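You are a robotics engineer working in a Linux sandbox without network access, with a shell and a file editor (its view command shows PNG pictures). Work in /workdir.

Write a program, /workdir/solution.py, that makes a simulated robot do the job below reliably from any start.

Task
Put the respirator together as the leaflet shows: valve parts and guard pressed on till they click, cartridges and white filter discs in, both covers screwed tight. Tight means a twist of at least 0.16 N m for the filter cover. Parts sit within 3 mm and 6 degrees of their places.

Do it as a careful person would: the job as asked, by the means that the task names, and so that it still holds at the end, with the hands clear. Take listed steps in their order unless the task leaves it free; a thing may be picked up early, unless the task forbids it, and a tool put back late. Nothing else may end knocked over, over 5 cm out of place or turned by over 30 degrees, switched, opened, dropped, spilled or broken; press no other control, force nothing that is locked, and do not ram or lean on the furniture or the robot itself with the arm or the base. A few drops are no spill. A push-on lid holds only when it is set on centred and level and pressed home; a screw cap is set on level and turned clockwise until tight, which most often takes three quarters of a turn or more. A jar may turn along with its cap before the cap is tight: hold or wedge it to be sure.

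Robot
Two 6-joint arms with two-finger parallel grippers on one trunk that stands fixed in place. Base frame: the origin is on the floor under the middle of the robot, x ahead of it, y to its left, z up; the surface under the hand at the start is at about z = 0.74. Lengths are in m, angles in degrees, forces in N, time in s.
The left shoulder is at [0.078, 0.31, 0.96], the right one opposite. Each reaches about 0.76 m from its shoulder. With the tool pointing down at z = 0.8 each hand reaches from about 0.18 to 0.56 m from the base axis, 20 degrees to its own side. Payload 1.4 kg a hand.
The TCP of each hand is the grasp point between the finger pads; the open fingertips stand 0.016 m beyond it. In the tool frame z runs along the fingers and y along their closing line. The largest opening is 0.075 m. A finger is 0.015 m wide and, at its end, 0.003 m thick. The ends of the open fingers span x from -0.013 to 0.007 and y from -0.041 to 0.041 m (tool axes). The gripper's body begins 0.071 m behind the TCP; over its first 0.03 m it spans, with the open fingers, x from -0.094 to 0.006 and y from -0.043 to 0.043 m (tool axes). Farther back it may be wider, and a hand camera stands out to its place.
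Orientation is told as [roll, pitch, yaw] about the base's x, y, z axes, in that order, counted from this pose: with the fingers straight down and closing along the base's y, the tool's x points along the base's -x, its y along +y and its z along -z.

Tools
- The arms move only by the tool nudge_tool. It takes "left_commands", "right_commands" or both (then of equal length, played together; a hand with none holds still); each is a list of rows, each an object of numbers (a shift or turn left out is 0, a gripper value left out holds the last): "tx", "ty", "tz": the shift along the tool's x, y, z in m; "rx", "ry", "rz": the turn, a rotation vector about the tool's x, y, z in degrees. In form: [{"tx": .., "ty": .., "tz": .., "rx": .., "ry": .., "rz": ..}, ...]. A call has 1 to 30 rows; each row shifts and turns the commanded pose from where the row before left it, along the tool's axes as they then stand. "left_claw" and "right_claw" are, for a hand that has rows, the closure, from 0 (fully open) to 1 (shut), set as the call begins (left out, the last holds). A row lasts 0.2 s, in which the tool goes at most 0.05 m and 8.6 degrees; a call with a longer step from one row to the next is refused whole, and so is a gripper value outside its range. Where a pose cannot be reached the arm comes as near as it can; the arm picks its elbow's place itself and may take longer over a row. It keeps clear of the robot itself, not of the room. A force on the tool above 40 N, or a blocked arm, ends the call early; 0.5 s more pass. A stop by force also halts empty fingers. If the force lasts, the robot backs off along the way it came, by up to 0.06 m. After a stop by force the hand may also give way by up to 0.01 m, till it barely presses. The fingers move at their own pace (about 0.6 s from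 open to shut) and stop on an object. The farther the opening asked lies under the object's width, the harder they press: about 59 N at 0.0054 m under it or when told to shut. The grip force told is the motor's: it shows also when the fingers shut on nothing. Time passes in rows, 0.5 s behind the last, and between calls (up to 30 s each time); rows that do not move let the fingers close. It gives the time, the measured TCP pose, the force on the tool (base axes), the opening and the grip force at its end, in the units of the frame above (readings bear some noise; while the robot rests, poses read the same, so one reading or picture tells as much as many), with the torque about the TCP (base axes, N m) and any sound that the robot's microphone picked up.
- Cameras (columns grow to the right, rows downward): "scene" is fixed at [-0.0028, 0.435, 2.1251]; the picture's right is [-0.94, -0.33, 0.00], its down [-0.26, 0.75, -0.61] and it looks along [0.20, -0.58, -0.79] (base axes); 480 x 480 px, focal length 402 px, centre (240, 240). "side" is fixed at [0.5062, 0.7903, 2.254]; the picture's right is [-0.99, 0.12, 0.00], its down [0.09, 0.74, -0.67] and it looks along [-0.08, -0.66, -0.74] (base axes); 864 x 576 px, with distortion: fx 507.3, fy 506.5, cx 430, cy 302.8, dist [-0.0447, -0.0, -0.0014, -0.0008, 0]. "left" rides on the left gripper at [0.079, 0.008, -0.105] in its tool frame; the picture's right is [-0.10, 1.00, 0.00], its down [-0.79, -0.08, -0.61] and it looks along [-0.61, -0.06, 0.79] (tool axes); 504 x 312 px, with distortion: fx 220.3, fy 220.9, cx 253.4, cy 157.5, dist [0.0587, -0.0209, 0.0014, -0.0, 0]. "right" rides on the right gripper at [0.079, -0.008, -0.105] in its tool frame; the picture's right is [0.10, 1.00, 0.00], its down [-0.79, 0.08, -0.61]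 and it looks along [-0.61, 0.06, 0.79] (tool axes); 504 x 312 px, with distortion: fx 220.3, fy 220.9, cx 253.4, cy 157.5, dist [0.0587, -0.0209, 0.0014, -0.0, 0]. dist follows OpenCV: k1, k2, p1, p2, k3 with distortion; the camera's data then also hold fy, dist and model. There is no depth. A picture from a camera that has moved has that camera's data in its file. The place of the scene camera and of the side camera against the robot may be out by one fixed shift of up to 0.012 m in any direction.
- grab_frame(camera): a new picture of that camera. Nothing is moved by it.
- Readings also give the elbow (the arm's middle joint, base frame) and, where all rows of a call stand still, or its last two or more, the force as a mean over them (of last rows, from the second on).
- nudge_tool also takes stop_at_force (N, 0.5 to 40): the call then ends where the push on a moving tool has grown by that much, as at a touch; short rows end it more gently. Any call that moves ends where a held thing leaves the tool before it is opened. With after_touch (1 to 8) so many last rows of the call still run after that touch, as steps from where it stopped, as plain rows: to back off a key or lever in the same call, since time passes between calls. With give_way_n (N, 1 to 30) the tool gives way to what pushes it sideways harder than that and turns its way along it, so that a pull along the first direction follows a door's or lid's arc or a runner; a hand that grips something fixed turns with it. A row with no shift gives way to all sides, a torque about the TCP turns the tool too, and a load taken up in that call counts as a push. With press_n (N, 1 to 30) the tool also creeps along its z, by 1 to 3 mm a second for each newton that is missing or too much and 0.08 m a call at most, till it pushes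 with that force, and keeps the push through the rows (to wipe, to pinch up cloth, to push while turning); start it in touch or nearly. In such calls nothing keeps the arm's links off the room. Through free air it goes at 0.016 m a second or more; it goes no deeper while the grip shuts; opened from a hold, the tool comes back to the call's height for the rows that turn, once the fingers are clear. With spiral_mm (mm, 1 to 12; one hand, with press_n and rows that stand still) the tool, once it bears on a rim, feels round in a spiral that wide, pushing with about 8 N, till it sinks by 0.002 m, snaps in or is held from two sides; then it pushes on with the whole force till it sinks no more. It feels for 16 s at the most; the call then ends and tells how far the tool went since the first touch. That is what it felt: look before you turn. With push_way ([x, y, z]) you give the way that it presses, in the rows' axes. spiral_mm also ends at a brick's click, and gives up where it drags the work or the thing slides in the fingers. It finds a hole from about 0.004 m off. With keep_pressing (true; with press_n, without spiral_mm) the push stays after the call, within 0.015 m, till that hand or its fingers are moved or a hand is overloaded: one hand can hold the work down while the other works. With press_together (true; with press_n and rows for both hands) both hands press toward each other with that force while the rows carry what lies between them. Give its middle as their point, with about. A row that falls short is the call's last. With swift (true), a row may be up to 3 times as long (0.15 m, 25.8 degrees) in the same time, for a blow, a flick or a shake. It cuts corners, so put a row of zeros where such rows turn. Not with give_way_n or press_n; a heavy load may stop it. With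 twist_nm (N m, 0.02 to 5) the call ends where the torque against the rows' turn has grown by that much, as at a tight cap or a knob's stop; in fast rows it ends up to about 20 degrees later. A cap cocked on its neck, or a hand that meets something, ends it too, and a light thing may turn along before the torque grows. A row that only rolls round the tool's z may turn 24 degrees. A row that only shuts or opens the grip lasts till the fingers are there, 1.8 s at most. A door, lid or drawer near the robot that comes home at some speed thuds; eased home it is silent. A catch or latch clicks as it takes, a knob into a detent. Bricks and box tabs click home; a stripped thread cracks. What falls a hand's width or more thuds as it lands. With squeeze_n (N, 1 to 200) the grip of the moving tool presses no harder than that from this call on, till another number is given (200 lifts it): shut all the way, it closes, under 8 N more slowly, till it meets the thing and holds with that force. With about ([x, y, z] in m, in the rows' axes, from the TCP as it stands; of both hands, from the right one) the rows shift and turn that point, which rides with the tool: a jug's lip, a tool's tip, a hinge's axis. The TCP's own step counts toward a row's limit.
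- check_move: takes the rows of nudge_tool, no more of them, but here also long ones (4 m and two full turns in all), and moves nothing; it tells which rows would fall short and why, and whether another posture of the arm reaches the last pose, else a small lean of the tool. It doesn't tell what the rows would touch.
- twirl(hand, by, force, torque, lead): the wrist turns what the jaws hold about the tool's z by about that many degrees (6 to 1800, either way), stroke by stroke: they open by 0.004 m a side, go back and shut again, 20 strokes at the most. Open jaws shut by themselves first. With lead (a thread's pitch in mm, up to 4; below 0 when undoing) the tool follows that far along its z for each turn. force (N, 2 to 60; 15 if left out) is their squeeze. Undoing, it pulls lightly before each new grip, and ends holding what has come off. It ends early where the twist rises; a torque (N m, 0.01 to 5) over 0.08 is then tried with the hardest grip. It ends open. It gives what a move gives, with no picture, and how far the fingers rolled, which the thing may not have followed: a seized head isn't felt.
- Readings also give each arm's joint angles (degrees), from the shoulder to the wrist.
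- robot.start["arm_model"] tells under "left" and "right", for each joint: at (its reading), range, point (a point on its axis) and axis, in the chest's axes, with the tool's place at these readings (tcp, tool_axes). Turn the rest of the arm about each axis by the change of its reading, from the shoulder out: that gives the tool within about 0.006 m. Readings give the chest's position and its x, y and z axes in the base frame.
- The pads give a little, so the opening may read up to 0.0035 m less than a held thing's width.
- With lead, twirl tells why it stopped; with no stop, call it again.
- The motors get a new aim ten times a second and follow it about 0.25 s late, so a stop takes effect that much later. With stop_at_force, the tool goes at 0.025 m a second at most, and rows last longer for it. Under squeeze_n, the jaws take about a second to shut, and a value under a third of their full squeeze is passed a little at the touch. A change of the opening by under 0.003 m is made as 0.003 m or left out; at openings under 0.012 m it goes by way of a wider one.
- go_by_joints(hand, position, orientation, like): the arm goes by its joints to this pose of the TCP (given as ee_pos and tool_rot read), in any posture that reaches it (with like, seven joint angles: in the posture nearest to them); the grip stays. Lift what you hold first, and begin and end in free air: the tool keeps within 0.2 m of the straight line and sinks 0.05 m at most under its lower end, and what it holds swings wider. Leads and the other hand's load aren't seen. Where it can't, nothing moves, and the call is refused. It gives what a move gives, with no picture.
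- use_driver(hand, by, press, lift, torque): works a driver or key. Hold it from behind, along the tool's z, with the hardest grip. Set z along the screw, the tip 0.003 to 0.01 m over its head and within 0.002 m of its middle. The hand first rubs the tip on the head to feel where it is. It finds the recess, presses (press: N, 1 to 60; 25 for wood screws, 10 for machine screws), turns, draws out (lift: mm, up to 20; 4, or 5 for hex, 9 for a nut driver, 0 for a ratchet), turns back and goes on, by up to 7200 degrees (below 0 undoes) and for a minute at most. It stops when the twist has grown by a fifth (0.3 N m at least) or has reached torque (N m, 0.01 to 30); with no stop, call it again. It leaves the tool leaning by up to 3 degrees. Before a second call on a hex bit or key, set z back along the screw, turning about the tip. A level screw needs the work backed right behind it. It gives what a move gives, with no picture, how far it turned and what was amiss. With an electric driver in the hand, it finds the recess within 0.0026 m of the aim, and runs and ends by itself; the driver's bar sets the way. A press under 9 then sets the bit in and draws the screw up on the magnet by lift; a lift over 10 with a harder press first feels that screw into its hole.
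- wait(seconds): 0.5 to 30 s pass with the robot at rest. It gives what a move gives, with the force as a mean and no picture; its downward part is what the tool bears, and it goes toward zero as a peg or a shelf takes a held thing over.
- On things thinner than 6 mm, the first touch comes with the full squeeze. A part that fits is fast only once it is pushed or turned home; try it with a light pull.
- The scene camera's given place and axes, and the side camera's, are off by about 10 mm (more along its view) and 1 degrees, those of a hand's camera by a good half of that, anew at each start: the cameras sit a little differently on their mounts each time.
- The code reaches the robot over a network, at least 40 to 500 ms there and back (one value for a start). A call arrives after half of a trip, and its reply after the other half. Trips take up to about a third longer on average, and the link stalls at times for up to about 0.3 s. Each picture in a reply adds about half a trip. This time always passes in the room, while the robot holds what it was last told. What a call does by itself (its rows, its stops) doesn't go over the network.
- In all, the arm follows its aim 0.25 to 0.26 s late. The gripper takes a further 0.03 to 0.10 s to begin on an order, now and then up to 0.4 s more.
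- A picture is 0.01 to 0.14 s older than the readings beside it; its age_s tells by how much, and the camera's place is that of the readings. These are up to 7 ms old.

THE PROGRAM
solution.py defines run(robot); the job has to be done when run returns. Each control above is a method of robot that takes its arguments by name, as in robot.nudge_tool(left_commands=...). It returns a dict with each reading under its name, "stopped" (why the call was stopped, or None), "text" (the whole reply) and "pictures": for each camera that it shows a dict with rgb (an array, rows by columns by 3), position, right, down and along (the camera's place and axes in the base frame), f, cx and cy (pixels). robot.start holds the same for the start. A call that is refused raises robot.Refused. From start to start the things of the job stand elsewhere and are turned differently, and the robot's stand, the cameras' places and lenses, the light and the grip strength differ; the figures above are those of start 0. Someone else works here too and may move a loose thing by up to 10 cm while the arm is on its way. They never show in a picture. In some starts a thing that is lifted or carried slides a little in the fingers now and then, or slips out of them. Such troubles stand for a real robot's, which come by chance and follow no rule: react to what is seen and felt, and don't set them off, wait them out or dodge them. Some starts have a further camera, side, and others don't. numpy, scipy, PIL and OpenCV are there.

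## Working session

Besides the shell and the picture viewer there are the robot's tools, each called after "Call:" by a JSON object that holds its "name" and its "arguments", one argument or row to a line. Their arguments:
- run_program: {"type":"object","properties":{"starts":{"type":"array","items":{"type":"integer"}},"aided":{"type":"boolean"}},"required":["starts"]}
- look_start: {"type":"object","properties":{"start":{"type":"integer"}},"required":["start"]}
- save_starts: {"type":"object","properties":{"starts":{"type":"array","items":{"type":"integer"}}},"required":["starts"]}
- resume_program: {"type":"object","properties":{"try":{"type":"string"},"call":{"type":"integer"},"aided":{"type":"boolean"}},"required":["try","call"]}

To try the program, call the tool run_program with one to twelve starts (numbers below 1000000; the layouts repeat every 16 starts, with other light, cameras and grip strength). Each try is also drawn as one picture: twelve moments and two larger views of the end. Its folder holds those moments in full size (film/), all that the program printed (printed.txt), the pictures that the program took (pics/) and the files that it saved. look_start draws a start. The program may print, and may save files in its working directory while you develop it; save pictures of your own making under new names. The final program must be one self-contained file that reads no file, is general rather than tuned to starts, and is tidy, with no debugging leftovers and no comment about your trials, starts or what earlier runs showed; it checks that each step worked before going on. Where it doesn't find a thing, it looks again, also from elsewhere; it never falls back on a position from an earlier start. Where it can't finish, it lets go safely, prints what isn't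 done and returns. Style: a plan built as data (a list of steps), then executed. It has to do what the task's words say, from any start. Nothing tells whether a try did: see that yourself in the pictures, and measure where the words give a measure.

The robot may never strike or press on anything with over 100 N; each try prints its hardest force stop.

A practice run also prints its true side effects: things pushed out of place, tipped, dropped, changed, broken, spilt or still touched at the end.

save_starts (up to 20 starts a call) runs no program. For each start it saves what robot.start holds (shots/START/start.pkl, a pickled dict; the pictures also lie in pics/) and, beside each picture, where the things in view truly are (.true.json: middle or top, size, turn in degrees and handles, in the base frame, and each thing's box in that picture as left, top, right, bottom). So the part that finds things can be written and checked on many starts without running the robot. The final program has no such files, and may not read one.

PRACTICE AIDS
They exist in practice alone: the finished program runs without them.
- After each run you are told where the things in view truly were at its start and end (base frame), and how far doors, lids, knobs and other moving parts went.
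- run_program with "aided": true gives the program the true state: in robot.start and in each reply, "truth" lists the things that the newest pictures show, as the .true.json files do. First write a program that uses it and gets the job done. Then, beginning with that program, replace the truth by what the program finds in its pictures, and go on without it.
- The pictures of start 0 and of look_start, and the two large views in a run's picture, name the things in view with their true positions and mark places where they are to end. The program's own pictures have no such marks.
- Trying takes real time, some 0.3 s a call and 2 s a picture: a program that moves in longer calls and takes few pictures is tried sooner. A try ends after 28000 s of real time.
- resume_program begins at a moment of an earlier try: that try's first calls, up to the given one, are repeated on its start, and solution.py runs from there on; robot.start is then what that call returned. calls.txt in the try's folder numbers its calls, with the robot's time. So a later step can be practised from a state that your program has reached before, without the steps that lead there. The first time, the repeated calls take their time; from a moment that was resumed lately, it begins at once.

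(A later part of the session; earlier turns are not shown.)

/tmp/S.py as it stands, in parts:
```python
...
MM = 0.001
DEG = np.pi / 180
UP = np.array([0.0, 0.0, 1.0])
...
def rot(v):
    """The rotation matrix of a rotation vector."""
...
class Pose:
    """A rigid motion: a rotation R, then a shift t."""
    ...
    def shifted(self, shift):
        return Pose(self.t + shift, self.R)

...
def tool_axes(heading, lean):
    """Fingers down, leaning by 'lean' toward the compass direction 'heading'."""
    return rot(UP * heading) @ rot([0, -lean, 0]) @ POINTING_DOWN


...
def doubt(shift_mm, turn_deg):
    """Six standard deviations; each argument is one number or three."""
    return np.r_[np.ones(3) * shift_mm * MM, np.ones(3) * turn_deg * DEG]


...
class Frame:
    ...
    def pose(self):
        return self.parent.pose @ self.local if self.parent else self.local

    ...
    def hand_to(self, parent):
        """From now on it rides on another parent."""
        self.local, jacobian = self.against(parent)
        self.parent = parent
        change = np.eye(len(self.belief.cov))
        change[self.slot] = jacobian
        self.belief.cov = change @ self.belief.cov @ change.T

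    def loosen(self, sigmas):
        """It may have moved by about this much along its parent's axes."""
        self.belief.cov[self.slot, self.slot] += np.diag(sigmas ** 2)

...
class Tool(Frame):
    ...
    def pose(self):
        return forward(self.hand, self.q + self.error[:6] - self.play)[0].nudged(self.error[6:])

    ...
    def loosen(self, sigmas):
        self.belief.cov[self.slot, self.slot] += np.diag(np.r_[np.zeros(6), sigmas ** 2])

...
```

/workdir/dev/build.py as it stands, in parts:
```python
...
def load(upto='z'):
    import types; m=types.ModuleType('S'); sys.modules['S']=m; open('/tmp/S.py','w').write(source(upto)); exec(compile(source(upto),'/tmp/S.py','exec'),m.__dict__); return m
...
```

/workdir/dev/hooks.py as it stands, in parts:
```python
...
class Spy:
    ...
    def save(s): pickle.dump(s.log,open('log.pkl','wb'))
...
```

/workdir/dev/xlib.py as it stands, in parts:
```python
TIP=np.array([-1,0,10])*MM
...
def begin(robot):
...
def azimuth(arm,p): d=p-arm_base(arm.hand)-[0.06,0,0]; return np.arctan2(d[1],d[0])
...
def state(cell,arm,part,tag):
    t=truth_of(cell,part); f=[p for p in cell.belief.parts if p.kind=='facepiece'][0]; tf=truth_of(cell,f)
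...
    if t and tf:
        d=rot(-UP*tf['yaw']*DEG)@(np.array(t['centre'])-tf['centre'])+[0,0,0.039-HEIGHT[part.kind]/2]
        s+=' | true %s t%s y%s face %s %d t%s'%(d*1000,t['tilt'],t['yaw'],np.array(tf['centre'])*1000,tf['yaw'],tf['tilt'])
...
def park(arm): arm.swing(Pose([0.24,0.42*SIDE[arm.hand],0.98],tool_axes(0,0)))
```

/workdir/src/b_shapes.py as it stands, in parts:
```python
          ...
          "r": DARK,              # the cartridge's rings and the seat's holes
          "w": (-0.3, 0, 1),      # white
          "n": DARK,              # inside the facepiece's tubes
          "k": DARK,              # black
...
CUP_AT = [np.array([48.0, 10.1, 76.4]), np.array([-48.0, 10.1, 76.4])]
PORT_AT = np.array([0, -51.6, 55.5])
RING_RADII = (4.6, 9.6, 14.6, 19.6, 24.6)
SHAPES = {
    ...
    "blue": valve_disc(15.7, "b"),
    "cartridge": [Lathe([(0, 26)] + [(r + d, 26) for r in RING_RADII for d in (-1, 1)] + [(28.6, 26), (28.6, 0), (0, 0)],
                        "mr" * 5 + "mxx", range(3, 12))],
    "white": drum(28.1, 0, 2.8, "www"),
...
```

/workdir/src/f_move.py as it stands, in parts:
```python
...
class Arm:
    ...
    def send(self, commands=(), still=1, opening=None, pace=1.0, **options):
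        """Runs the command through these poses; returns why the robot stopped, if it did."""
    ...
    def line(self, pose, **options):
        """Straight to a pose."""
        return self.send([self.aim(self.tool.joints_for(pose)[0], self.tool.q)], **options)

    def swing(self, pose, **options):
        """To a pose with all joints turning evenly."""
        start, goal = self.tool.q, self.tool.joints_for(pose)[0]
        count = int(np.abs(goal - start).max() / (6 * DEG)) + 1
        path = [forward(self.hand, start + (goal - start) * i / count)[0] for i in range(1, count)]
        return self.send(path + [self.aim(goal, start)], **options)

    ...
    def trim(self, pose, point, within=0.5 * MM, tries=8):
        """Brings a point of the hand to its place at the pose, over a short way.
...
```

```bash
cd /workdir; cat src/f_move.py dev/xlib.py dev/x2.py dev/hooks.py dev/build.py dev/show.py
```

```text
# ---------------------------------------------------------------- moving

ROW_KEYS = ("tx", "ty", "tz", "rx", "ry", "rz")
JOINT_LAG = np.array([0.22, 0.7, 0.2, 0.38, 0.35, 0.28]) * DEG   # how far a joint trails its command
JOINT_SAG = np.array([0, 0.1, 0, 0.15, 0, 0]) * DEG
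JOINT_STIFFNESS = np.array([80, 80, 80, 10, 10, 10.0])   # N m a radian
FULL_OPENING = 0.075


class Trouble(Exception):
    """A step did not work out."""


class Arm:
    """Drives one arm. Poses given to it are true ones; 'command' is in terms of the readings."""

    def __init__(self, cell, hand):
        self.cell, self.hand = cell, hand
        self.command = read_pose(cell.reply, hand)
        self.tool = Tool(cell.belief, hand, inverse(hand, self.command)[0])
        self.held = None

    def reading(self, name):
        return self.cell.reply[f"{self.hand}_{name}"]

    def send(self, commands=(), still=1, opening=None, pace=1.0, **options):
        """Runs the command through these poses; returns why the robot stopped, if it did."""
        rows = []
        for goal in commands:
            move = self.command.step_to(goal)
            count = int(np.ceil(max(norm(move[:3]) / 0.04 / pace, norm(move[3:]) / (7.5 * DEG) / pace, 1)))
            for _ in range(count):
                row = np.r_[move[:3] @ self.command.R, move[3:] @ self.command.R / DEG] / count
                rows.append(dict(zip(ROW_KEYS, row.tolist())))
                self.command = self.command.nudged(move / count)
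        rows += [{}] * still
        if opening is not None:
            options[self.hand + "_claw"] = float(np.clip(1 - opening / FULL_OPENING, 0, 1))
        for first in range(0, len(rows), 30):
            reply = self.cell.call("nudge_tool", **{self.hand + "_commands": rows[first:first + 30]}, **options)
            why = reply["stopped"] or next((key for key in reply if "out of reach" in key), None)
            if why or "press_n" in options:
                self.command = read_pose(reply, self.hand)
            if why:
                return why
        return None

    def aim(self, q, before):
        """The command under which the joints, coming from 'before', come to rest at q."""
        return forward(self.hand, q - JOINT_SAG + JOINT_LAG * np.clip((q - before) / (0.4 * DEG), -1, 1))[0]

    def line(self, pose, **options):
        """Straight to a pose."""
        return self.send([self.aim(self.tool.joints_for(pose)[0], self.tool.q)], **options)

    def swing(self, pose, **options):
        """To a pose with all joints turning evenly."""
        start, goal = self.tool.q, self.tool.joints_for(pose)[0]
        count = int(np.abs(goal - start).max() / (6 * DEG)) + 1
        path = [forward(self.hand, start + (goal - start) * i / count)[0] for i in range(1, count)]
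        return self.send(path + [self.aim(goal, start)], **options)

    def miss(self, pose, point):
        """By how much a point of the hand is off the place that it has at the given pose."""
        return pose(point) - self.tool.pose(point)

    def trim(self, pose, point, within=0.5 * MM, tries=8):
        """Brings a point of the hand to its place at the pose, over a short way.
        Only the shoulder and two wrist joints move, as they stick the least."""
        command, last = self.tool.q - JOINT_SAG, np.zeros(6)
        for _ in range(tries):
            miss = self.miss(pose, point)
            joints = [1, 3, 4] if abs(miss[2]) > 1.2 * MM else [3, 4]
            if len(joints) == 2 and norm(miss[:2]) < within:
                break
            now, jacobian, _ = forward(self.hand, self.tool.q)
            turns = np.linalg.solve(carried(jacobian, now.R @ point)[:len(joints), joints], miss[:len(joints)])
            poised = command.copy()
            for j, turn in zip(joints, turns):
                if abs(turn) > 0.06 * DEG:
                    if np.sign(turn) != last[j]:
                        poised[j] = self.tool.q[j] - JOINT_SAG[j] + np.sign(turn) * JOINT_LAG[j] * 0.85
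                    command[j], last[j] = poised[j] + turn, np.sign(turn)
            count = int(norm(miss) / (2.5 * MM)) + 1
            self.send([forward(self.hand, q)[0] for q in np.linspace(poised, command, count + 1)[1:]])
        return self.miss(pose, point)

    def pushing(self, q, point, force):
        """The command under which the arm, held up at q, pushes with this force at a point of the hand."""
        now, jacobian, _ = forward(self.hand, q + self.tool.error[:6])
        torques = force @ carried(jacobian, now.R @ point)[:3]
        return forward(self.hand, q - JOINT_SAG + torques / JOINT_STIFFNESS)[0]


class Cell:
    """The robot with its two arms and what it knows."""

    def __init__(self, robot):
        self.robot, self.reply = robot, robot.start
        self.belief = Belief()
        self.arms = {hand: Arm(self, hand) for hand in HANDS}

    def call(self, name, **arguments):
        self.reply = getattr(self.robot, name)(**arguments)
        for hand, arm in self.arms.items():
            arm.tool.moved_to(inverse(hand, read_pose(self.reply, hand))[0])
            arm.tool.opening = arm.reading("gripper_width")
        return self.reply

    def view(self, arm):
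        picture = self.robot.grab_frame(camera=arm.hand)["pictures"][arm.hand]
        view = View(arm.tool, picture, [each.tool for each in self.arms.values()])
        view.mask_hands()
        return view
TIP=np.array([-1,0,10])*MM
def look(cell,arm,first=(),last=(),tag=None,skip=(),quiet=False):
    v=cell.view(arm); out=[]
    parts=[p for p in sorted(cell.belief.parts,key=lambda p:-RADIUS[p.kind]) if p not in first and p not in last and p not in skip]
    for p in list(first)+parts+list(last):
        sh=v.measure(p)
        if sh is not None: out.append('%s:%d'%(p.kind[:3],100*sh))
        t=truth_of(cell,p)
        if t and p.parent is None and norm(t['centre']-p.middle)>0.012:
            p.restart(Pose(np.array(t['centre'])-[0,0,HEIGHT[p.kind]/2],rot(UP*t['yaw']*DEG)),doubt(3,(12,12,1)) if t['tilt'] else doubt((2,2,0.5),(0.3,0.3,1))); out.append('RESEED %s'%v.measure(p)); cell.moved=True
    if tag or 'RESEED' in str(out): note('  look #%d'%cell.robot.n,tag or '',' '.join(out[-2:] if 'RESEED' not in str(out) else out))
    if tag: overlay(v,'v%03d_%s'%(cell.robot.n,tag))
    return v
def begin(robot):
    cell=Cell(Spy(robot)); B=cell.belief
    for h,a in cell.arms.items():
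        a.cell.call('go_by_joints',hand=h,position=a.reading('ee_pos'),orientation=a.reading('tool_rot'),like=a.reading('joint angles')) if cell.reply['time']>1 else 0
        a.swing(Pose([0.24,0.42*SIDE[h],0.98],tool_axes(0,0)),opening=0.075)
    T={}
    for c in ('scene',)+HANDS:
        for t in cell.robot.grab_frame(camera=c)['truth']: T[tuple(t['centre'])]=t
    for t in T.values():
        if t['name'] in KIND:
            k=KIND[t['name']]; c=np.array(t['centre'])-[0,0,HEIGHT[k]/2]
            Part(B,k,Pose(c,rot(UP*t['yaw']*DEG)),doubt(2,(7,7,5)) if t['tilt'] else doubt((1,1,0.5),(0.3,0.3,2)))
    for h,a in cell.arms.items():
        s=SIDE[h]
        for x,y,z,lean,yaw in ((.24,.2,.94,0,-15),(.3,.3,.94,0,15),(.4,.25,.93,5,-10),(.42,.1,.93,10,-25),(.3,.08,.94,0,-10)):
            a.swing(Pose([x,s*y,z],tool_axes(s*yaw*DEG,lean*DEG)))
            v=cell.view(a); v.measure_fingers()
            for p in sorted(B.parts,key=lambda p:-RADIUS[p.kind]): v.measure(p)
        a.swing(Pose([0.24,0.42*s,0.98],tool_axes(0,0)))
    return cell
def near(cell,kind,hand):
    return min((p for p in cell.belief.parts if p.kind==kind and p.parent is None and p.pose.t[2]<0.78),key=lambda p:norm(p.pose.t-arm_base(hand)))
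def azimuth(arm,p): d=p-arm_base(arm.hand)-[0.06,0,0]; return np.arctan2(d[1],d[0])
def upright(pose): return Pose(pose.t,turn_onto(UP,pose.R[:,2]))
def state(cell,arm,part,tag):
    t=truth_of(cell,part); f=[p for p in cell.belief.parts if p.kind=='facepiece'][0]; tf=truth_of(cell,f)
    rel=part.against(f)[0]; s='%s est %s tilt %.1f'%(tag,rel.t*1000,np.degrees(np.arccos(min(1,rel.R[2,2]))))
    if t and tf:
        d=rot(-UP*tf['yaw']*DEG)@(np.array(t['centre'])-tf['centre'])+[0,0,0.039-HEIGHT[part.kind]/2]
        s+=' | true %s t%s y%s face %s %d t%s'%(d*1000,t['tilt'],t['yaw'],np.array(tf['centre'])*1000,tf['yaw'],tf['tilt'])
    note('#%d'%cell.robot.n,s,'F',cell.reply.get(arm.hand+'_mean force',arm.reading('ft_force')),'w',arm.reading('gripper_width'),arm.reading('grip_force'))
def pick(cell,arm,part,lean,low,width,gap,squeeze=200,heading=None):
    lean*=DEG
    def goal(up=0):
        R=tool_axes(azimuth(arm,part.pose.t) if heading is None else heading*DEG,lean)
        depth=0.005*np.sin(lean)+0.015*np.cos(lean)-(R@TIP)@-UP
        return upright(part.pose)@Pose(UP*(low*MM+depth+up)-R@TIP,R)
    p=arm.tool.pose
    if p.t[2]<0.89: arm.line(Pose([*p.t[:2],0.9],p.R))
    g=goal(); arm.swing(Pose([*g.t[:2],0.9],g.R),opening=(width+2*gap)*MM); look(cell,arm,last=[part])
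    top=HEIGHT[part.kind]-low*MM; way=part.pose.R[:,2]
    cell.moved=False; arm.line(goal(top+0.02)); look(cell,arm,last=[part])
    if not cell.moved: arm.line(goal(top+0.004),pace=0.3); look(cell,arm,last=[part])
    if cell.moved: return pick(cell,arm,part,lean/DEG,low,width,gap,squeeze,heading)
    arm.trim(goal(top+0.003),TIP); arm.trim(goal(),TIP,0.001)
    look(cell,arm,last=[part],tag='pre_'+part.kind); note('  at',arm.miss(goal(),TIP)*1000)
    for sq in np.atleast_1d(squeeze).tolist(): arm.send(still=9,opening=0,squeeze_n=sq); state(cell,arm,part,'closed')
    assert arm.reading('gripper_width')>0.002
    part.hand_to(arm.tool); part.loosen(doubt((0.7,1.5,0.7),3 if part.kind=='seat' else 0.7)); arm.held=part
    look(cell,arm,last=[part])
    p=arm.tool.pose; arm.line(Pose([*p.t[:2],0.9],p.R)); part.loosen(doubt(0.4,0.3))
    look(cell,arm,last=[part],tag='held_'+part.kind); note('  in hand',part.local.t*1000,part.local.R[:,2]*57.3); state(cell,arm,part,'lifted')
def over(cell,arm,at,z,heading=None):
    """tool pose that puts the held part's foot at face-frame point at[:2], z (mm)"""
    f=[p for p in cell.belief.parts if p.kind=='facepiece'][0]; part=arm.held
    c=f.pose(np.r_[at[:2],z]*MM); axis=part.local.R[:,2]
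    R=tool_axes(azimuth(arm,c) if heading is None else heading*DEG,np.arctan2(-axis[0],-axis[2])); R=turn_onto(R@axis,UP)@R
    return Pose(c-R@part.local.t,R)
def bring(cell,arm,at,z,heading=None):
    part=arm.held; f=[p for p in cell.belief.parts if p.kind=='facepiece'][0]
    g=over(cell,arm,at,z,heading); arm.swing(Pose([*g.t[:2],0.91],g.R)); look(cell,arm,last=[part,f])
    arm.line(over(cell,arm,at,z+15,heading)); look(cell,arm,last=[part,f])
    arm.line(over(cell,arm,at,z,heading),pace=0.2); look(cell,arm,last=[part,f])
    for i in range(2):
        arm.trim(over(cell,arm,at,z,heading),part.local.t); look(cell,arm,last=[part,f],tag='over_'+part.kind if i else None)
    state(cell,arm,part,'over')
def lower(cell,arm,at,zs,heading=None):
    part=arm.held; f=[p for p in cell.belief.parts if p.kind=='facepiece'][0]
    for z in zs:
        m=arm.trim(over(cell,arm,at,z,heading),part.local.t,tries=3); f.loosen(doubt((1,1,0.2),(0.3,0.3,1))); part.loosen(doubt(0.4,0.3))
        look(cell,arm,last=[part,f],quiet=True); state(cell,arm,part,'to %g'%z)
        if m[2]<-0.003: break
def press(cell,arm,forces,tag=None):
    part=arm.held; f=[p for p in cell.belief.parts if p.kind=='facepiece'][0]; q=arm.tool.q; F0=0
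    for F in forces:
        why=arm.send([arm.pushing(q,part.local.t,-UP*x) for x in np.linspace(F0,F,4)[1:]],still=3); F0=F; heard=cell.reply.get('heard')
        f.loosen(doubt((1,1,0.2),(0.3,0.3,1))); part.loosen(doubt(0.4,0.3)); arm.tool.loosen(doubt(1,0.3))
        look(cell,arm,last=[part,f],tag=tag if F==forces[-1] else None,quiet=True); state(cell,arm,part,'press %g'%F)
        if why or heard: break
    arm.send([arm.pushing(arm.tool.q,part.local.t,-UP*x) for x in np.linspace(F0,0,4)[1:]],still=3)
def resync(cell,part):
    f=[p for p in cell.belief.parts if p.kind=='facepiece'][0]; t=truth_of(cell,part); tf=truth_of(cell,f)
    if t and tf:
        f.restart(Pose(np.array(tf['centre'])-[0,0,0.039],rot(UP*tf['yaw']*DEG)),doubt((1,1,0.3),(0.3,0.3,1)))
        d=rot(-UP*tf['yaw']*DEG)@(np.array(t['centre'])-tf['centre'])+[0,0,0.039-HEIGHT[part.kind]/2]
        part.restart(Pose(d,rot(UP*(t['yaw']-tf['yaw'])*DEG)),doubt(0.7,0.5),f)
def release(cell,arm,opening):
    part=arm.held; f=[p for p in cell.belief.parts if p.kind=='facepiece'][0]
    arm.send([forward(arm.hand,arm.tool.q)[0]],still=3); part.hand_to(f); part.loosen(doubt(2,3)); arm.held=None
    arm.send(still=4,opening=opening*MM); f.loosen(doubt((1,1,0.2),(0.3,0.3,1))); look(cell,arm,last=[f,part]); state(cell,arm,part,'opened')
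    p=arm.tool.pose; arm.line(Pose([*p.t[:2],0.9],p.R),pace=0.4); cell.view(arm); resync(cell,part); look(cell,arm,last=[f,part],tag='done_'+part.kind); state(cell,arm,part,'left')

def park(arm): arm.swing(Pose([0.24,0.42*SIDE[arm.hand],0.98],tool_axes(0,0)))
def run(robot):
    cell=begin(robot); a=cell.arms['right']
    try:
        p=near(cell,'blue','right'); pick(cell,a,p,18,3,13,7,squeeze=[1,2,4],heading=-70)
        bring(cell,a,CUP_AT[0],82); lower(cell,a,CUP_AT[0],[72,66,62,58,54,50,46]); a.send(still=5,opening=0,squeeze_n=20); press(cell,a,[4,8,12,16,20,25,30],'in'); release(cell,a,22)
        p=near(cell,'cartridge','right'); pick(cell,a,p,5,17,58,7)
        bring(cell,a,CUP_AT[0],82); lower(cell,a,CUP_AT[0],[76,72,68,64,60,56]); press(cell,a,[4],'in'); release(cell,a,72)
        p=near(cell,'white','right'); pick(cell,a,p,10,-2,57,7,squeeze=6)
        bring(cell,a,CUP_AT[0],96); lower(cell,a,CUP_AT[0],[92,88,84,80]); release(cell,a,70)
    finally: cell.robot.save()
import pickle,os
np.set_printoptions(precision=1,suppress=True,linewidth=220)
KIND={'respirator facepiece':'facepiece','valve seat':'seat','orange valve disc':'orange','valve guard':'guard','blue valve disc':'blue','filter cartridge':'cartridge','white filter disc':'white','filter cover':'cover'}
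LOG=open('log.txt','w')
def note(*a): print(*a,file=LOG,flush=True)
class Spy:
    def __init__(s,robot): s.robot=robot; s.start=robot.start; s.Refused=robot.Refused; s.n=0; s.truth={}; s.seen=[]; s.log=[('start',{},robot.start)]; s.eat(robot.start)
    def eat(s,r):
        if r.get('truth'): s.seen=r['truth']
    def __getattr__(s,name):
        f=getattr(s.robot,name)
        def g(**kw):
            r=f(**kw); s.n+=1; s.eat(r); s.log.append((name,kw,r))
            extra={k:v for k,v in r.items() if k not in('pictures','truth','text','taken','stops so far','time','chest position','chest axes') and not k.startswith(('left_','right_')) and 'joints allow' not in k and v is not None}
            if extra: note('   #%d'%s.n,name,extra)
            return r
        return g
    def save(s): pickle.dump(s.log,open('log.pkl','wb'))
def overlay(v,name,sc=2):
    im=cv2.resize(np.clip(255*(v.rgb/255)**0.75*(1-0.15*v.blind[...,None]),0,255).astype(np.uint8),None,fx=sc,fy=sc,interpolation=cv2.INTER_CUBIC)
    for p in v.belief.parts:
        pose=p.against(v.camera)[0]; X,n,s=v.outline(p,pose)
        if len(X):
            for u in v.project(pose(X)): cv2.circle(im,tuple(np.round((u+.5)*sc-.5).astype(int)),0,(255,0,0),-1)
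    cv2.imwrite(name+'.jpg',im[::-1,::-1,::-1])
def truth_of(cell,part):
    c=[t for t in cell.robot.seen if KIND.get(t['name'])==part.kind]
    return min(c,key=lambda t:norm(t['centre']-part.middle)) if c else None
import glob,sys
def source(upto='z',extra=()):
    return '\n'.join(open(f).read() for f in sorted(glob.glob('/workdir/src/?_*.py')) if f.split('/')[-1][0]<=upto)+''.join('\n'+open(f).read() for f in extra)
def load(upto='z'):
    import types; m=types.ModuleType('S'); sys.modules['S']=m; open('/tmp/S.py','w').write(source(upto)); exec(compile(source(upto),'/tmp/S.py','exec'),m.__dict__); return m
if __name__=='__main__':
    open('/workdir/solution.py','w').write(source(sys.argv[1] if len(sys.argv)>1 else 'z',sys.argv[2:]))
import sys,cv2,pickle,glob,numpy as np
# usage: show.py run cols scale x,y,w,h(upright coords) idx...
run,cols,sc,box=sys.argv[1],int(sys.argv[2]),float(sys.argv[3]),list(map(int,sys.argv[4].split(',')))
L=pickle.load(open(glob.glob(f'/workdir/runs/{run}*/log.pkl')[0],'rb')); ims=[]
for a in sys.argv[5:]:
    b=box
    if ':' in a: a,bb=a.split(':'); b=list(map(int,bb.split(',')))+box[2:]
    i=int(a)
    while L[i][0]!='grab_frame': i+=1
    p=list(L[i][2]['pictures'].values())[0]['rgb']
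    if not isinstance(p,np.ndarray): p=cv2.imdecode(np.frombuffer(p,np.uint8),1)
    im=p[::-1,::-1,::-1][b[1]:b[1]+b[3],b[0]:b[0]+b[2]]
    im=cv2.resize((255*(im/255.)**0.75).astype(np.uint8),None,fx=sc,fy=sc,interpolation=cv2.INTER_CUBIC); cv2.putText(im,str(i),(4,14),0,0.5,(0,0,255),1); ims.append(im)
while len(ims)%cols: ims.append(np.zeros_like(ims[0]))
cv2.imwrite('/workdir/dev/a.png',np.vstack([np.hstack(ims[i:i+cols]) for i in range(0,len(ims),cols)]))
```

```bash
cd /workdir; cut -c1-220 runs/017_start1/log.txt | tail -70; tail -5 runs/017_start1/calls.txt | cut -c1-200; ls runs/017_start1 | head -40
```

```text
   #61 nudge_tool {'stops so far': '1, the hardest at 42 N'}
   #63 nudge_tool {'stops so far': '1, the hardest at 42 N'}
   #65 nudge_tool {'stops so far': '1, the hardest at 42 N'}
   #66 nudge_tool {'stops so far': '1, the hardest at 42 N'}
   #67 nudge_tool {'stops so far': '1, the hardest at 42 N'}
  look #69 over_blue blu:38 fac:78
#69 over est [47.8 10.  82.1] tilt 0.2 | true [49.3  8.3 81. ] t7 y-62.0 face [ 472. -147.  787.] -88 t0 F [0.5, 0.2, 1.4] w 0.0119 5.9
   #70 nudge_tool {'stops so far': '1, the hardest at 42 N'}
   #71 nudge_tool {'stops so far': '1, the hardest at 42 N'}
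   #72 nudge_tool {'stops so far': '1, the hardest at 42 N'}
#73 to 72 est [48.3 10.2 71.7] tilt 0.5 | true [49.4  9.3 71. ] t7 y-62.0 face [ 472. -147.  787.] -88 t0 F [-0.4, -0.6, 0.9] w 0.0126 6.8
   #74 nudge_tool {'stops so far': '1, the hardest at 42 N'}
   #75 nudge_tool {'stops so far': '1, the hardest at 42 N'}
   #76 nudge_tool {'stops so far': '1, the hardest at 42 N'}
#77 to 66 est [49.1  6.9 62.4] tilt 0.9 | true [49.3  7.3 64. ] t8 y-62.0 face [ 472. -147.  787.] -88 t0 F [-3.1, -0.6, -0.1] w 0.0126 6.5
   #78 nudge_tool {'stops so far': '1, the hardest at 42 N'}
   #79 nudge_tool {'stops so far': '1, the hardest at 42 N'}
   #80 nudge_tool {'stops so far': '1, the hardest at 42 N'}
#81 to 62 est [48.4 10.1 62.7] tilt 0.7 | true [48.4 11.3 64. ] t7 y-62.0 face [ 472. -147.  787.] -88 t0 F [0.0, 1.1, -0.4] w 0.0126 6.3
   #82 nudge_tool {'stops so far': '1, the hardest at 42 N'}
   #83 nudge_tool {'stops so far': '1, the hardest at 42 N'}
   #84 nudge_tool {'stops so far': '1, the hardest at 42 N'}
#85 to 58 est [47.8  9.2 58.2] tilt 0.7 | true [48.4 11.3 59. ] t7 y-62.0 face [ 472. -147.  787.] -88 t0 F [-4.0, -0.9, -0.2] w 0.0126 6.9
   #86 nudge_tool {'stops so far': '1, the hardest at 42 N'}
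   #87 nudge_tool {'stops so far': '1, the hardest at 42 N'}
   #88 nudge_tool {'stops so far': '1, the hardest at 42 N'}
#89 to 54 est [48.1  9.1 54.8] tilt 0.4 | true [48.4 11.3 56. ] t2 y-62.0 face [ 472. -147.  787.] -88 t0 F [-6.4, -1.1, 1.4] w 0.0126 6.0
   #90 nudge_tool {'stops so far': '1, the hardest at 42 N'}
   #91 nudge_tool {'stops so far': '1, the hardest at 42 N'}
   #92 nudge_tool {'stops so far': '1, the hardest at 42 N'}
#93 to 50 est [48.   9.5 54.3] tilt 0.4 | true [47.6 10.5 55. ] t1 y-62.0 face [ 473. -148.  787.] -87 t1 F [-9.4, -1.8, 5.3] w 0.0128 7.8
   #94 nudge_tool {'stops so far': '1, the hardest at 42 N'}
   #95 nudge_tool {'stops so far': '1, the hardest at 42 N'}
#96 press 4 est [48.1  9.4 54.5] tilt 0.5 | true [48.7 11.5 55. ] t0 y-62.0 face [ 472. -148.  787.] -87 t0 F [2.73, 0.88, 4.78] w 0.0122 17.6
   #97 nudge_tool {'stops so far': '1, the hardest at 42 N'}
#98 press 8 est [48.3  9.2 54.4] tilt 0.8 | true [48.7 11.5 55. ] t0 y-62.0 face [ 472. -148.  787.] -87 t0 F [0.04, 0.12, 6.59] w 0.0122 17.7
   #99 nudge_tool {'stops so far': '1, the hardest at 42 N'}
#100 press 12 est [48.3  9.2 54.5] tilt 1.0 | true [48.7 11.5 55. ] t0 y-62.0 face [ 472. -148.  787.] -87 t1 F [-0.73, 0.16, 11.14] w 0.0122 18.3
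   #101 nudge_tool {'stops so far': '1, the hardest at 42 N'}
#102 press 16 est [48.3  9.4 54.4] tilt 2.1 | true [48.6 10.5 54. ] t2 y-62.0 face [ 473. -149.  788.] -87 t2 F [-2.83, -0.38, 14.12] w 0.0122 18.1
   #103 nudge_tool {'stops so far': '1, the hardest at 42 N'}
#104 press 20 est [48.8  9.4 51.4] tilt 3.4 | true [49.9 10.5 52. ] t3 y-61.0 face [ 473. -150.  789.] -86 t3 F [0.5, 0.12, 16.98] w 0.0122 18.1
   #105 nudge_tool {'heard': 'snap', 'stops so far': '1, the hardest at 42 N'}
#106 press 25 est [48.7  9.1 50.5] tilt 4.4 | true [49.9 10.5 50. ] t4 y-61.0 face [ 473. -151.  790.] -86 t5 F [-2.01, -0.85, 20.83] w 0.0122 19.2
   #107 nudge_tool {'stops so far': '1, the hardest at 42 N'}
   #108 nudge_tool {'stops so far': '1, the hardest at 42 N'}
   #109 nudge_tool {'stops so far': '1, the hardest at 42 N'}
#110 opened est [46.9 13.  55.4] tilt 6.3 | true [47.6 10.5 54. ] t0 y-61.0 face [ 473. -149.  787.] -87 t0 F [0.24, 0.71, 0.01] w 0.0223 0.1
   #111 nudge_tool {'stops so far': '1, the hardest at 42 N'}
  look #113 done_blue fac:79 blu:100
#113 left est [47.5 10.7 54.2] tilt 0.2 | true [47.6 10.5 54. ] t0 y-61.0 face [ 473. -149.  787.] -87 t0 F [-1.5, 0.6, -2.4] w 0.0223 0.0
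   #114 nudge_tool {'stops so far': '1, the hardest at 42 N'}
   #116 nudge_tool {'stops so far': '1, the hardest at 42 N'}
   #118 nudge_tool {'stops so far': '1, the hardest at 42 N'}
   #120 nudge_tool {'stops so far': '1, the hardest at 42 N'}
   #121 nudge_tool {'stops so far': '1, the hardest at 42 N'}
   #122 nudge_tool {'stops so far': '1, the hardest at 42 N'}
   #123 nudge_tool {'stops so far': '1, the hardest at 42 N'}
   #124 nudge_tool {'stops so far': '1, the hardest at 42 N'}
   #125 nudge_tool {'stops so far': '1, the hardest at 42 N'}
   #126 nudge_tool {'stops so far': '1, the hardest at 42 N'}
   #127 nudge_tool {'stops so far': '1, the hardest at 42 N'}
   #128 nudge_tool {'stops so far': '1, the hardest at 42 N'}
   #129 nudge_tool {'stops so far': '1, the hardest at 42 N'}
   #130 nudge_tool {'stops so far': '1, the hardest at 42 N'}
   #131 nudge_tool {'stops so far': '1, the hardest at 42 N'}
  look #132 pre_cartridge whi:64 car:34
  at [-0.4 -0.5  0.6]
   #133 nudge_tool {'stops so far': '1, the hardest at 42 N'}
#133 closed est [  87.9 -218.4    1.3] tilt 17.6 | true [  67.3 -225.8   -4. ] t9 y108.0 face [ 473. -149.  787.] -87 t0 F [-0.95, -0.42, 2.23] w 0.0 36.8
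352 561.7 s nudge_tool
353 563.2 s nudge_tool
354 564.7 s nudge_tool
355 565.2 s grab_frame
356 569.0 s nudge_tool
calls.txt
film
film.png
log.pkl
log.txt
pics
printed.txt
solution.py
v052_pre_blue.jpg
v058_held_blue.jpg
v069_over_blue.jpg
v113_done_blue.jpg
v132_pre_cartridge.jpg
```

View /workdir/start0/pics/000_side.png

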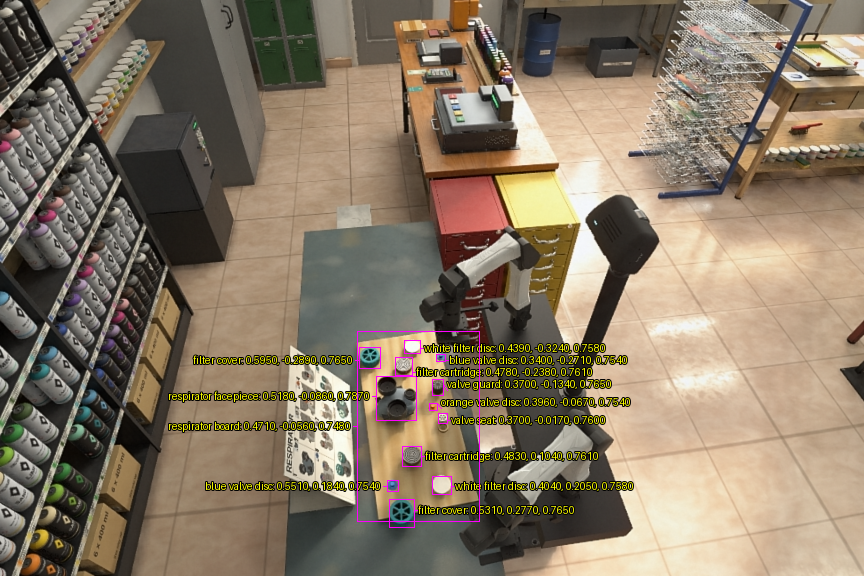

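```bash
cd /workdir; python3 dev/show.py 017 2 3 150,20,200,150 117 119 132 133:150,20; cat dev/t_ekf.py dev/t_ring.py dev/cam0.py
```

```text
import sys,time; sys.path.insert(0,'dev')
import build; build.load('d'); from S import *
from cam0 import pics; from fing import runs
import pickle
np.set_printoptions(precision=1,suppress=True,linewidth=200)
KIND={'respirator facepiece':'facepiece','valve seat':'seat','orange valve disc':'orange','valve guard':'guard','blue valve disc':'blue','filter cartridge':'cartridge','white filter disc':'white','filter cover':'cover'}
def draw(v,sc=2):
    im=cv2.resize(np.clip(v.rgb*(1-0.3*v.blind[...,None]),0,255).astype(np.uint8),None,fx=sc,fy=sc,interpolation=cv2.INTER_CUBIC)
    for p in v.belief.parts:
        pose=p.against(v.camera)[0]; X,n,s=v.outline(p,pose)
        if len(X):
            for u in v.project(pose(X)): cv2.circle(im,tuple(np.round((u+.5)*sc-.5).astype(int)),0,(255,0,0),-1)
    return im[::-1,::-1,::-1]
def go(s,show=False):
    P,T=pics(runs()[s]); B=Belief(); r=P[0][2]
    tools={h:Tool(B,h,inverse(h,read_pose(r,h))[0]) for h in HANDS}
    for t in T:
        if t['name'] in KIND:
            k=KIND[t['name']]; c=np.array(t['centre'])-[0,0,HEIGHT[k]/2]
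            p=Part(B,k,Pose(c,rot(UP*t['yaw']*DEG)),doubt(3,(12,12,1)) if t['tilt'] else doubt((1,1,0.5),(0.3,0.3,1))); p.t=t; p.c=c; p.sh=[]
    ims=[]; V=[]
    for h,p,r in P:
        for hh in HANDS: tools[hh].moved_to(inverse(hh,read_pose(r,hh))[0]); tools[hh].opening=r[hh+'_gripper_width']
        if tools[h].opening<0.07: continue
        v=View(tools[h],p,list(tools.values())); f=v.measure_fingers()
        out=[]
        for p in sorted(B.parts,key=lambda p:-RADIUS[p.kind]):
            sh=v.measure(p); out.append('%s %s'%(p.kind[:3],'--' if sh is None else '%2d'%min(99,100*sh))); p.sh.append(sh)
        v.pose=v.camera.pose; V.append(v)
        if show: print(h[0],'%.2f'%f,' '.join(out)); ims.append(draw(v))
    if show:
        for p in B.parts: print(p.kind,(p.pose.t-p.c)*1000,np.degrees(np.arccos(p.pose.R[2,2])).round(1),p.t['tilt'])
        for i in range(0,len(ims),4): cv2.imwrite(f'dev/e{i//4}.png',np.vstack([np.hstack((ims+ims)[j:j+2]) for j in (i,i+2)]))
    F=pickle.load(open('dev/fing.pkl','rb'))[1]
    for h in HANDS:
        x=[x for ss,hh,x in F if ss==s and hh==h][0]; m=camera_mount(h).nudged(x)
        print(s,h,'tcp in cam',(tools[h].camera.local.inv().t-m.inv().t)*1000,'dq',np.degrees(tools[h].error[:6]))
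    return B,V
if __name__=='__main__':
    t0=time.time(); go(int(sys.argv[1]),True); print(time.time()-t0)
import sys,pickle; sys.path.insert(0,'dev')
import build; build.load('d'); from S import *
from scipy.optimize import minimize
np.set_printoptions(precision=2,suppress=True,linewidth=200)
L=pickle.load(open('runs/017_start1/log.pkl','rb'))
B=Belief(); t=Tool(B,'right',np.zeros(6))
for i,c,rp in ((119,(265,187),45),(132,(264,170),47)):
    v=View(t,L[i][2]['pictures']['right'],[t]); u=np.array([503-c[0],311-c[1]],float)
    d=v.rays(u[None])[0]; d/=norm(d); P0=Pose(d*0.029*220/rp,turn_onto(UP,-d))
    r=np.arange(0,34,0.25)*MM; a=np.arange(48)*np.pi/24; X=np.stack([r[:,None]*np.cos(a),r[:,None]*np.sin(a),0*a+0*r[:,None]],-1)
    def prof(x): return sample(v.rgb,v.project((P0@Pose([x[0]*MM,x[1]*MM,0],rot([x[2]*DEG*5,x[3]*DEG*5,0])))(X)),cv2.INTER_CUBIC)
    f=lambda x:-prof(x)[:108].mean((1,2)).var()
    best=min((minimize(f,[x0,y0,a0,b0],method='Nelder-Mead',options=dict(initial_simplex=np.vstack([np.zeros(4),np.eye(4)])+[x0,y0,a0,b0])) for x0 in(-1,1) for y0 in(-1,1) for a0 in (-2,2) for b0 in (-2,2)),key=lambda o:o.fun)
    p=prof(best.x); g=np.gradient(p.mean((1,2))); k=[j for j in range(1,110) if abs(g[j])>3 and abs(g[j])>=abs(g[j-1]) and abs(g[j])>abs(g[j+1])]
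    e=[(j+0.5*(g[j-1]-g[j+1])/(g[j-1]-2*g[j]+g[j+1]))*.25 for j in k]
    gb=np.gradient((p[...,2]-p[...,0]),axis=0)[104:]; print(best.x,np.array(e),'outer',(104+gb.argmin(0))[gb.min(0)<-6]*.25)
import numpy as np,cv2,pickle
def camR(p): 
    R=np.array([p['right'],p['down'],p['along']]).T
    u,_,v=np.linalg.svd(R); return u@v
def proj(p,X,R=None,t=None):
    R=camR(p) if R is None else R; t=p['position'] if t is None else t
    Y=(np.atleast_2d(X)-t)@R; x=Y[:,0]/Y[:,2];y=Y[:,1]/Y[:,2]
    k1,k2,p1,p2,k3=p.get('dist',np.zeros(5)); r=x*x+y*y; s=1+r*(k1+r*(k2+r*k3))
    return np.c_[p['f']*(x*s+2*p1*x*y+p2*(r+2*x*x))+p['cx'],p.get('fy',p['f'])*(y*s+p1*(r+2*y*y)+2*p2*x*y)+p['cy']],Y[:,2]
def pics(run):
    L=pickle.load(open(f'runs/{run}/log.pkl','rb')); out=[]; last=None
    for e in L:
        n,kw,r=e[:3]
        if 'left_ee_pos' in r: last=r
        if n=='grab_frame': out.append((kw['camera'],r['pictures'][kw['camera']],last))
    T={}
    for e in L:
        for t in e[2].get('truth',[]): T[(t['name'],tuple(t['centre']))]=t
    return out,list(T.values())Traceback (most recent call last):
  File "/workdir/dev/show.py", line 9, in <module>
    while L[i][0]!='grab_frame': i+=1
          ~^^^
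IndexError: list index out of range
```

View /workdir/dev/a.png

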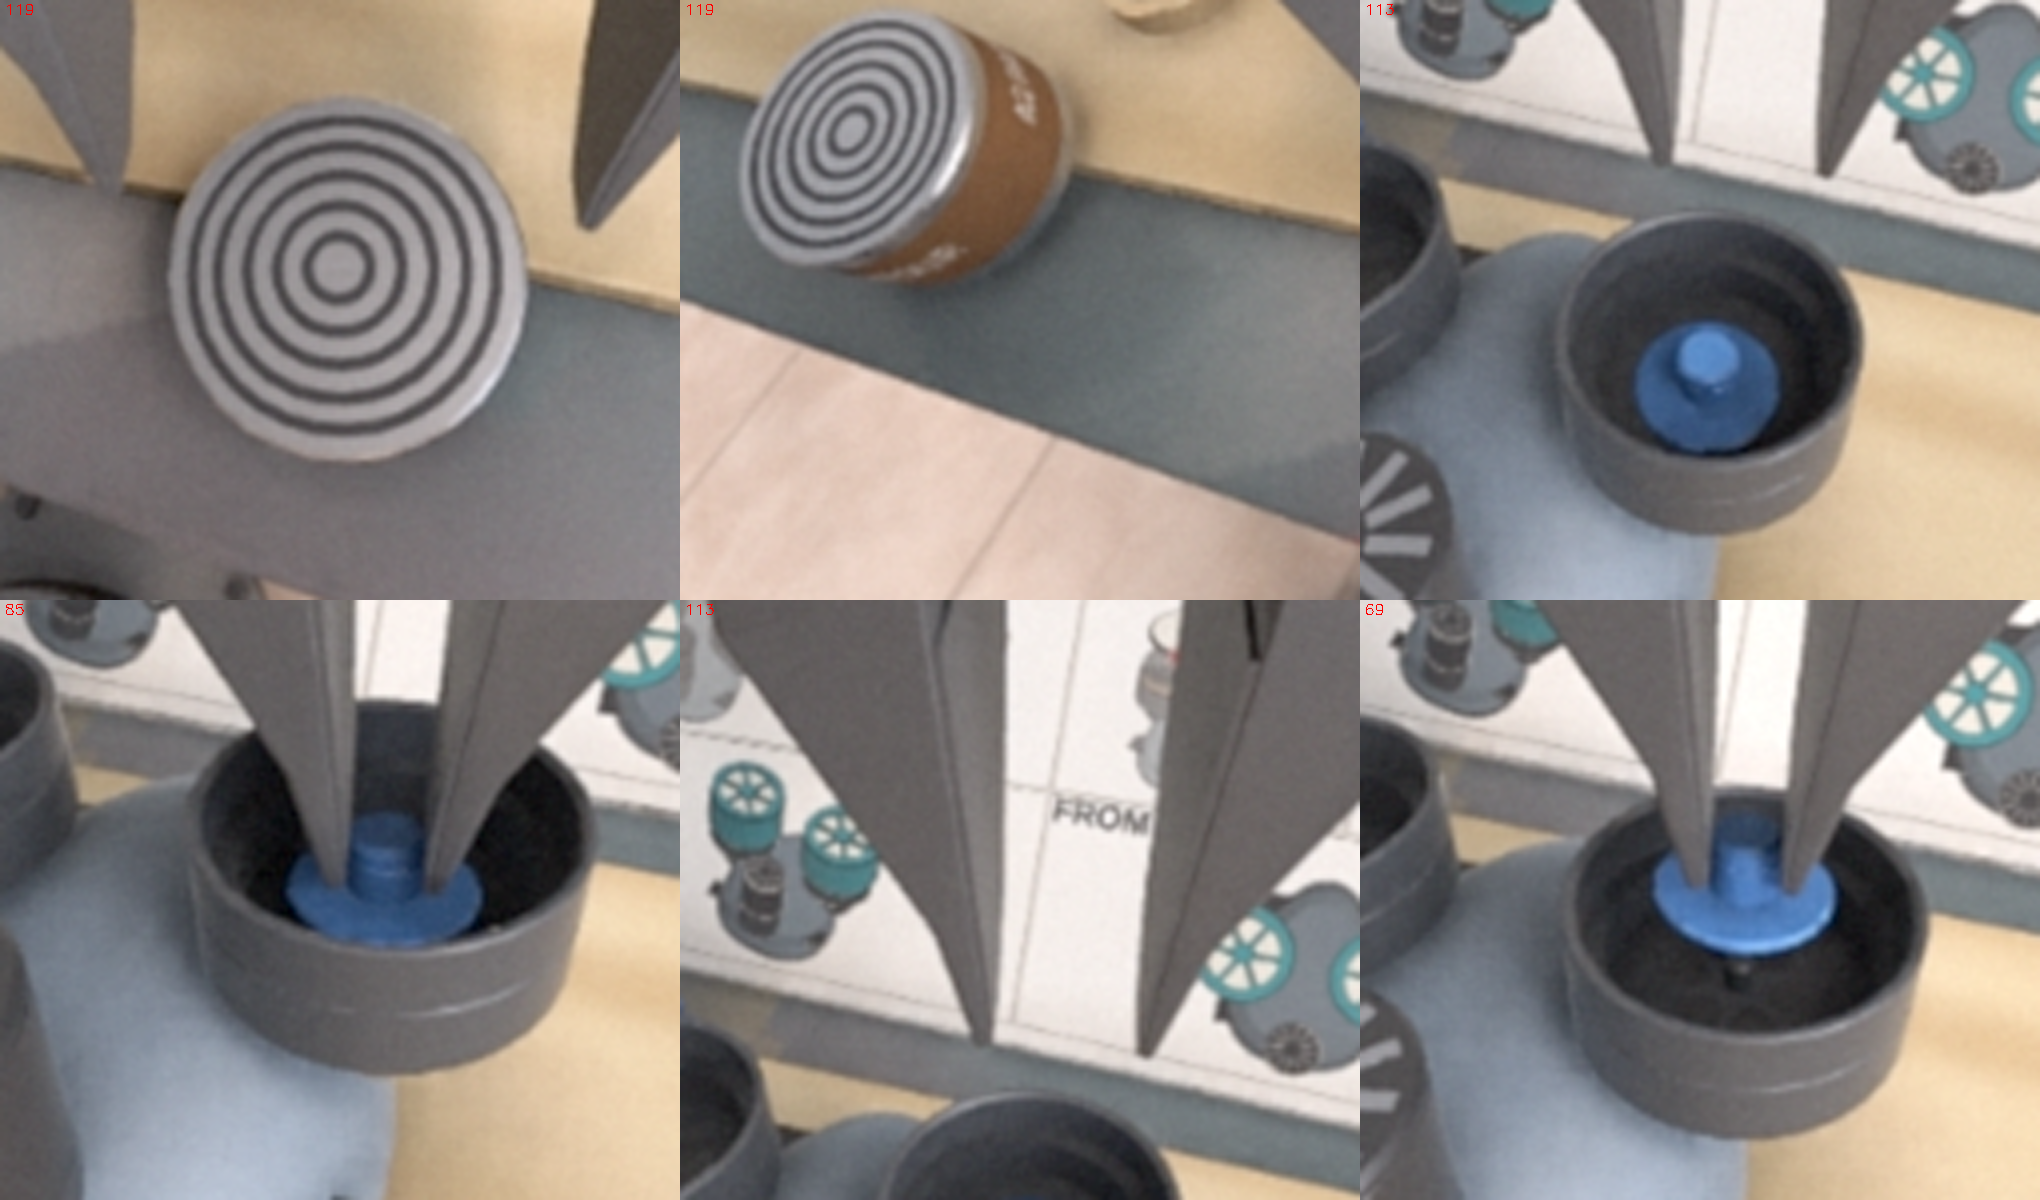

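```bash
cd /workdir; python3 - <<'E'
import re
s=open('src/b_shapes.py').read()
s=s.replace('RING_RADII = (4.6, 9.6, 14.6, 19.6, 24.6)','RING_RADII = (5, 10, 15, 20, 24.4)')
s=s.replace('''          "w": (-0.3, 0, 1),      # white
''','''          "c": (0.6, -0.5, -0.6),  # the cartridge's brown band
          "w": (-0.3, 0, 1),      # white
''')
s=s.replace('''[(28.6, 26), (28.6, 0), (0, 0)],
                        "mr" * 5 + "mxx", range(3, 12))],''','''[(28.4, 26), (28.6, 23), (28.6, 3), (28.6, 0), (0, 0)],
                        "mr" * 5 + "mmcmx", range(3, 15), [12])],''')
open('src/b_shapes.py','w').write(s)
E
cat > dev/x3.py <<'E'
def run(robot):
    cell=begin(robot); a=cell.arms['right']
    try:
        f=[p for p in cell.belief.parts if p.kind=='facepiece'][0]
        def goal(up,lean=10):
            c=f.pose(np.r_[CUP_AT[0][:2],64]*MM); R=tool_axes(azimuth(a,c),lean*DEG); return Pose(c+UP*up-R@TIP,R)
        a.swing(goal(0.08),opening=0.075); look(cell,a,last=[f]); a.line(goal(0.03)); look(cell,a,last=[f]); a.trim(goal(0.022),TIP); a.trim(goal(0),TIP,0.001)
        look(cell,a,last=[f],tag='pre'); a.send(still=6,opening=0); state(cell,a,f,'closed')
        f.hand_to(a.tool); f.loosen(doubt(1,1)); p=a.tool.pose
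        a.line(p.shifted(UP*0.04),pace=0.3); look(cell,a,last=[f],tag='up'); state(cell,a,f,'up')
        g=Pose(p.t+[-0.02,0.075,0.04],rot(UP*50*DEG)@p.R); a.line(g,pace=0.3); look(cell,a,last=[f],tag='moved'); state(cell,a,f,'moved')
        a.line(g.shifted(-UP*0.04),pace=0.2); look(cell,a,last=[f]); state(cell,a,f,'down')
        a.send(still=5,opening=0.075); f.hand_to(None); a.line(a.tool.pose.shifted(UP*0.07),pace=0.3); look(cell,a,last=[f],tag='end'); state(cell,a,f,'left'); park(a)
    finally: cell.robot.save()
E
sed -i "s/'taken','stops so far'/'taken','stops so far'/" dev/hooks.py; python3 dev/build.py f dev/hooks.py dev/xlib.py dev/x3.py; python3 - <<'E'
import json,glob
for f in sorted(glob.glob('/workdir/shots/1/pics/*scene.true.json')):
    for t in json.load(open(f)): print(t['name'],t.get('centre') or t.get('top'),t.get('size'),t.get('yaw'))
E
```

```text
Traceback (most recent call last):
  File "<stdin>", line 3, in <module>
TypeError: string indices must be integers, not 'str'
```

Call:
{"name": "run_program", "arguments": {
  "starts": [1],
  "aided": true
}}

```text
start 1: the program ran to its end; ended at 100 s after 51 calls; force stops 0; side effects: none; picture: runs/018_start1/film.png
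truly, at the start (base frame, m): respirator facepiece middle [0.472, -0.148, 0.787], turned -88.0 degrees; filter cartridge middle [0.262, -0.056, 0.759], turned 175.0 degrees; white filter disc middle [0.364, 0.114, 0.758], turned -88.0 degrees; filter cartridge middle [0.265, -0.252, 0.759], turned 141.0 degrees; white filter disc middle [0.383, -0.416, 0.758], turned -88.0 degrees; valve seat middle [0.337, -0.051, 0.76], turned -16.0 degrees; orange valve disc middle [0.323, -0.153, 0.754], turned -88.0 degrees; valve guard middle [0.346, -0.217, 0.765], turned 89.0 degrees; blue valve disc middle [0.574, -0.023, 0.752], turned 136.0 degrees; filter cover middle [0.5, 0.193, 0.763], turned 21.0 degrees; blue valve disc middle [0.277, -0.356, 0.753], turned -142.0 degrees; filter cover middle [0.592, -0.428, 0.763], turned -96.0 degrees; respirator board middle [0.423, -0.15, 0.748], turned -88.0 degrees; respirator leaflet middle [0.707, -0.15, 0.873], turned -90.0 degrees
truly, at the end (base frame, m): respirator facepiece middle [0.42, -0.096, 0.787], turned -38.0 degrees; filter cartridge middle [0.262, -0.056, 0.759], turned 175.0 degrees; white filter disc middle [0.364, 0.114, 0.758], turned -88.0 degrees; filter cartridge middle [0.265, -0.252, 0.759], turned 141.0 degrees; white filter disc middle [0.383, -0.416, 0.758], turned -88.0 degrees; valve seat middle [0.337, -0.051, 0.76], turned -16.0 degrees; orange valve disc middle [0.323, -0.153, 0.754], turned -88.0 degrees; valve guard middle [0.346, -0.217, 0.765], turned 89.0 degrees; blue valve disc middle [0.574, -0.023, 0.752], turned 136.0 degrees; filter cover middle [0.5, 0.193, 0.763], turned 21.0 degrees; blue valve disc middle [0.277, -0.356, 0.753], turned -142.0 degrees; filter cover middle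 [0.592, -0.428, 0.763], turned -96.0 degrees; respirator board middle [0.423, -0.15, 0.748], turned -88.0 degrees
```

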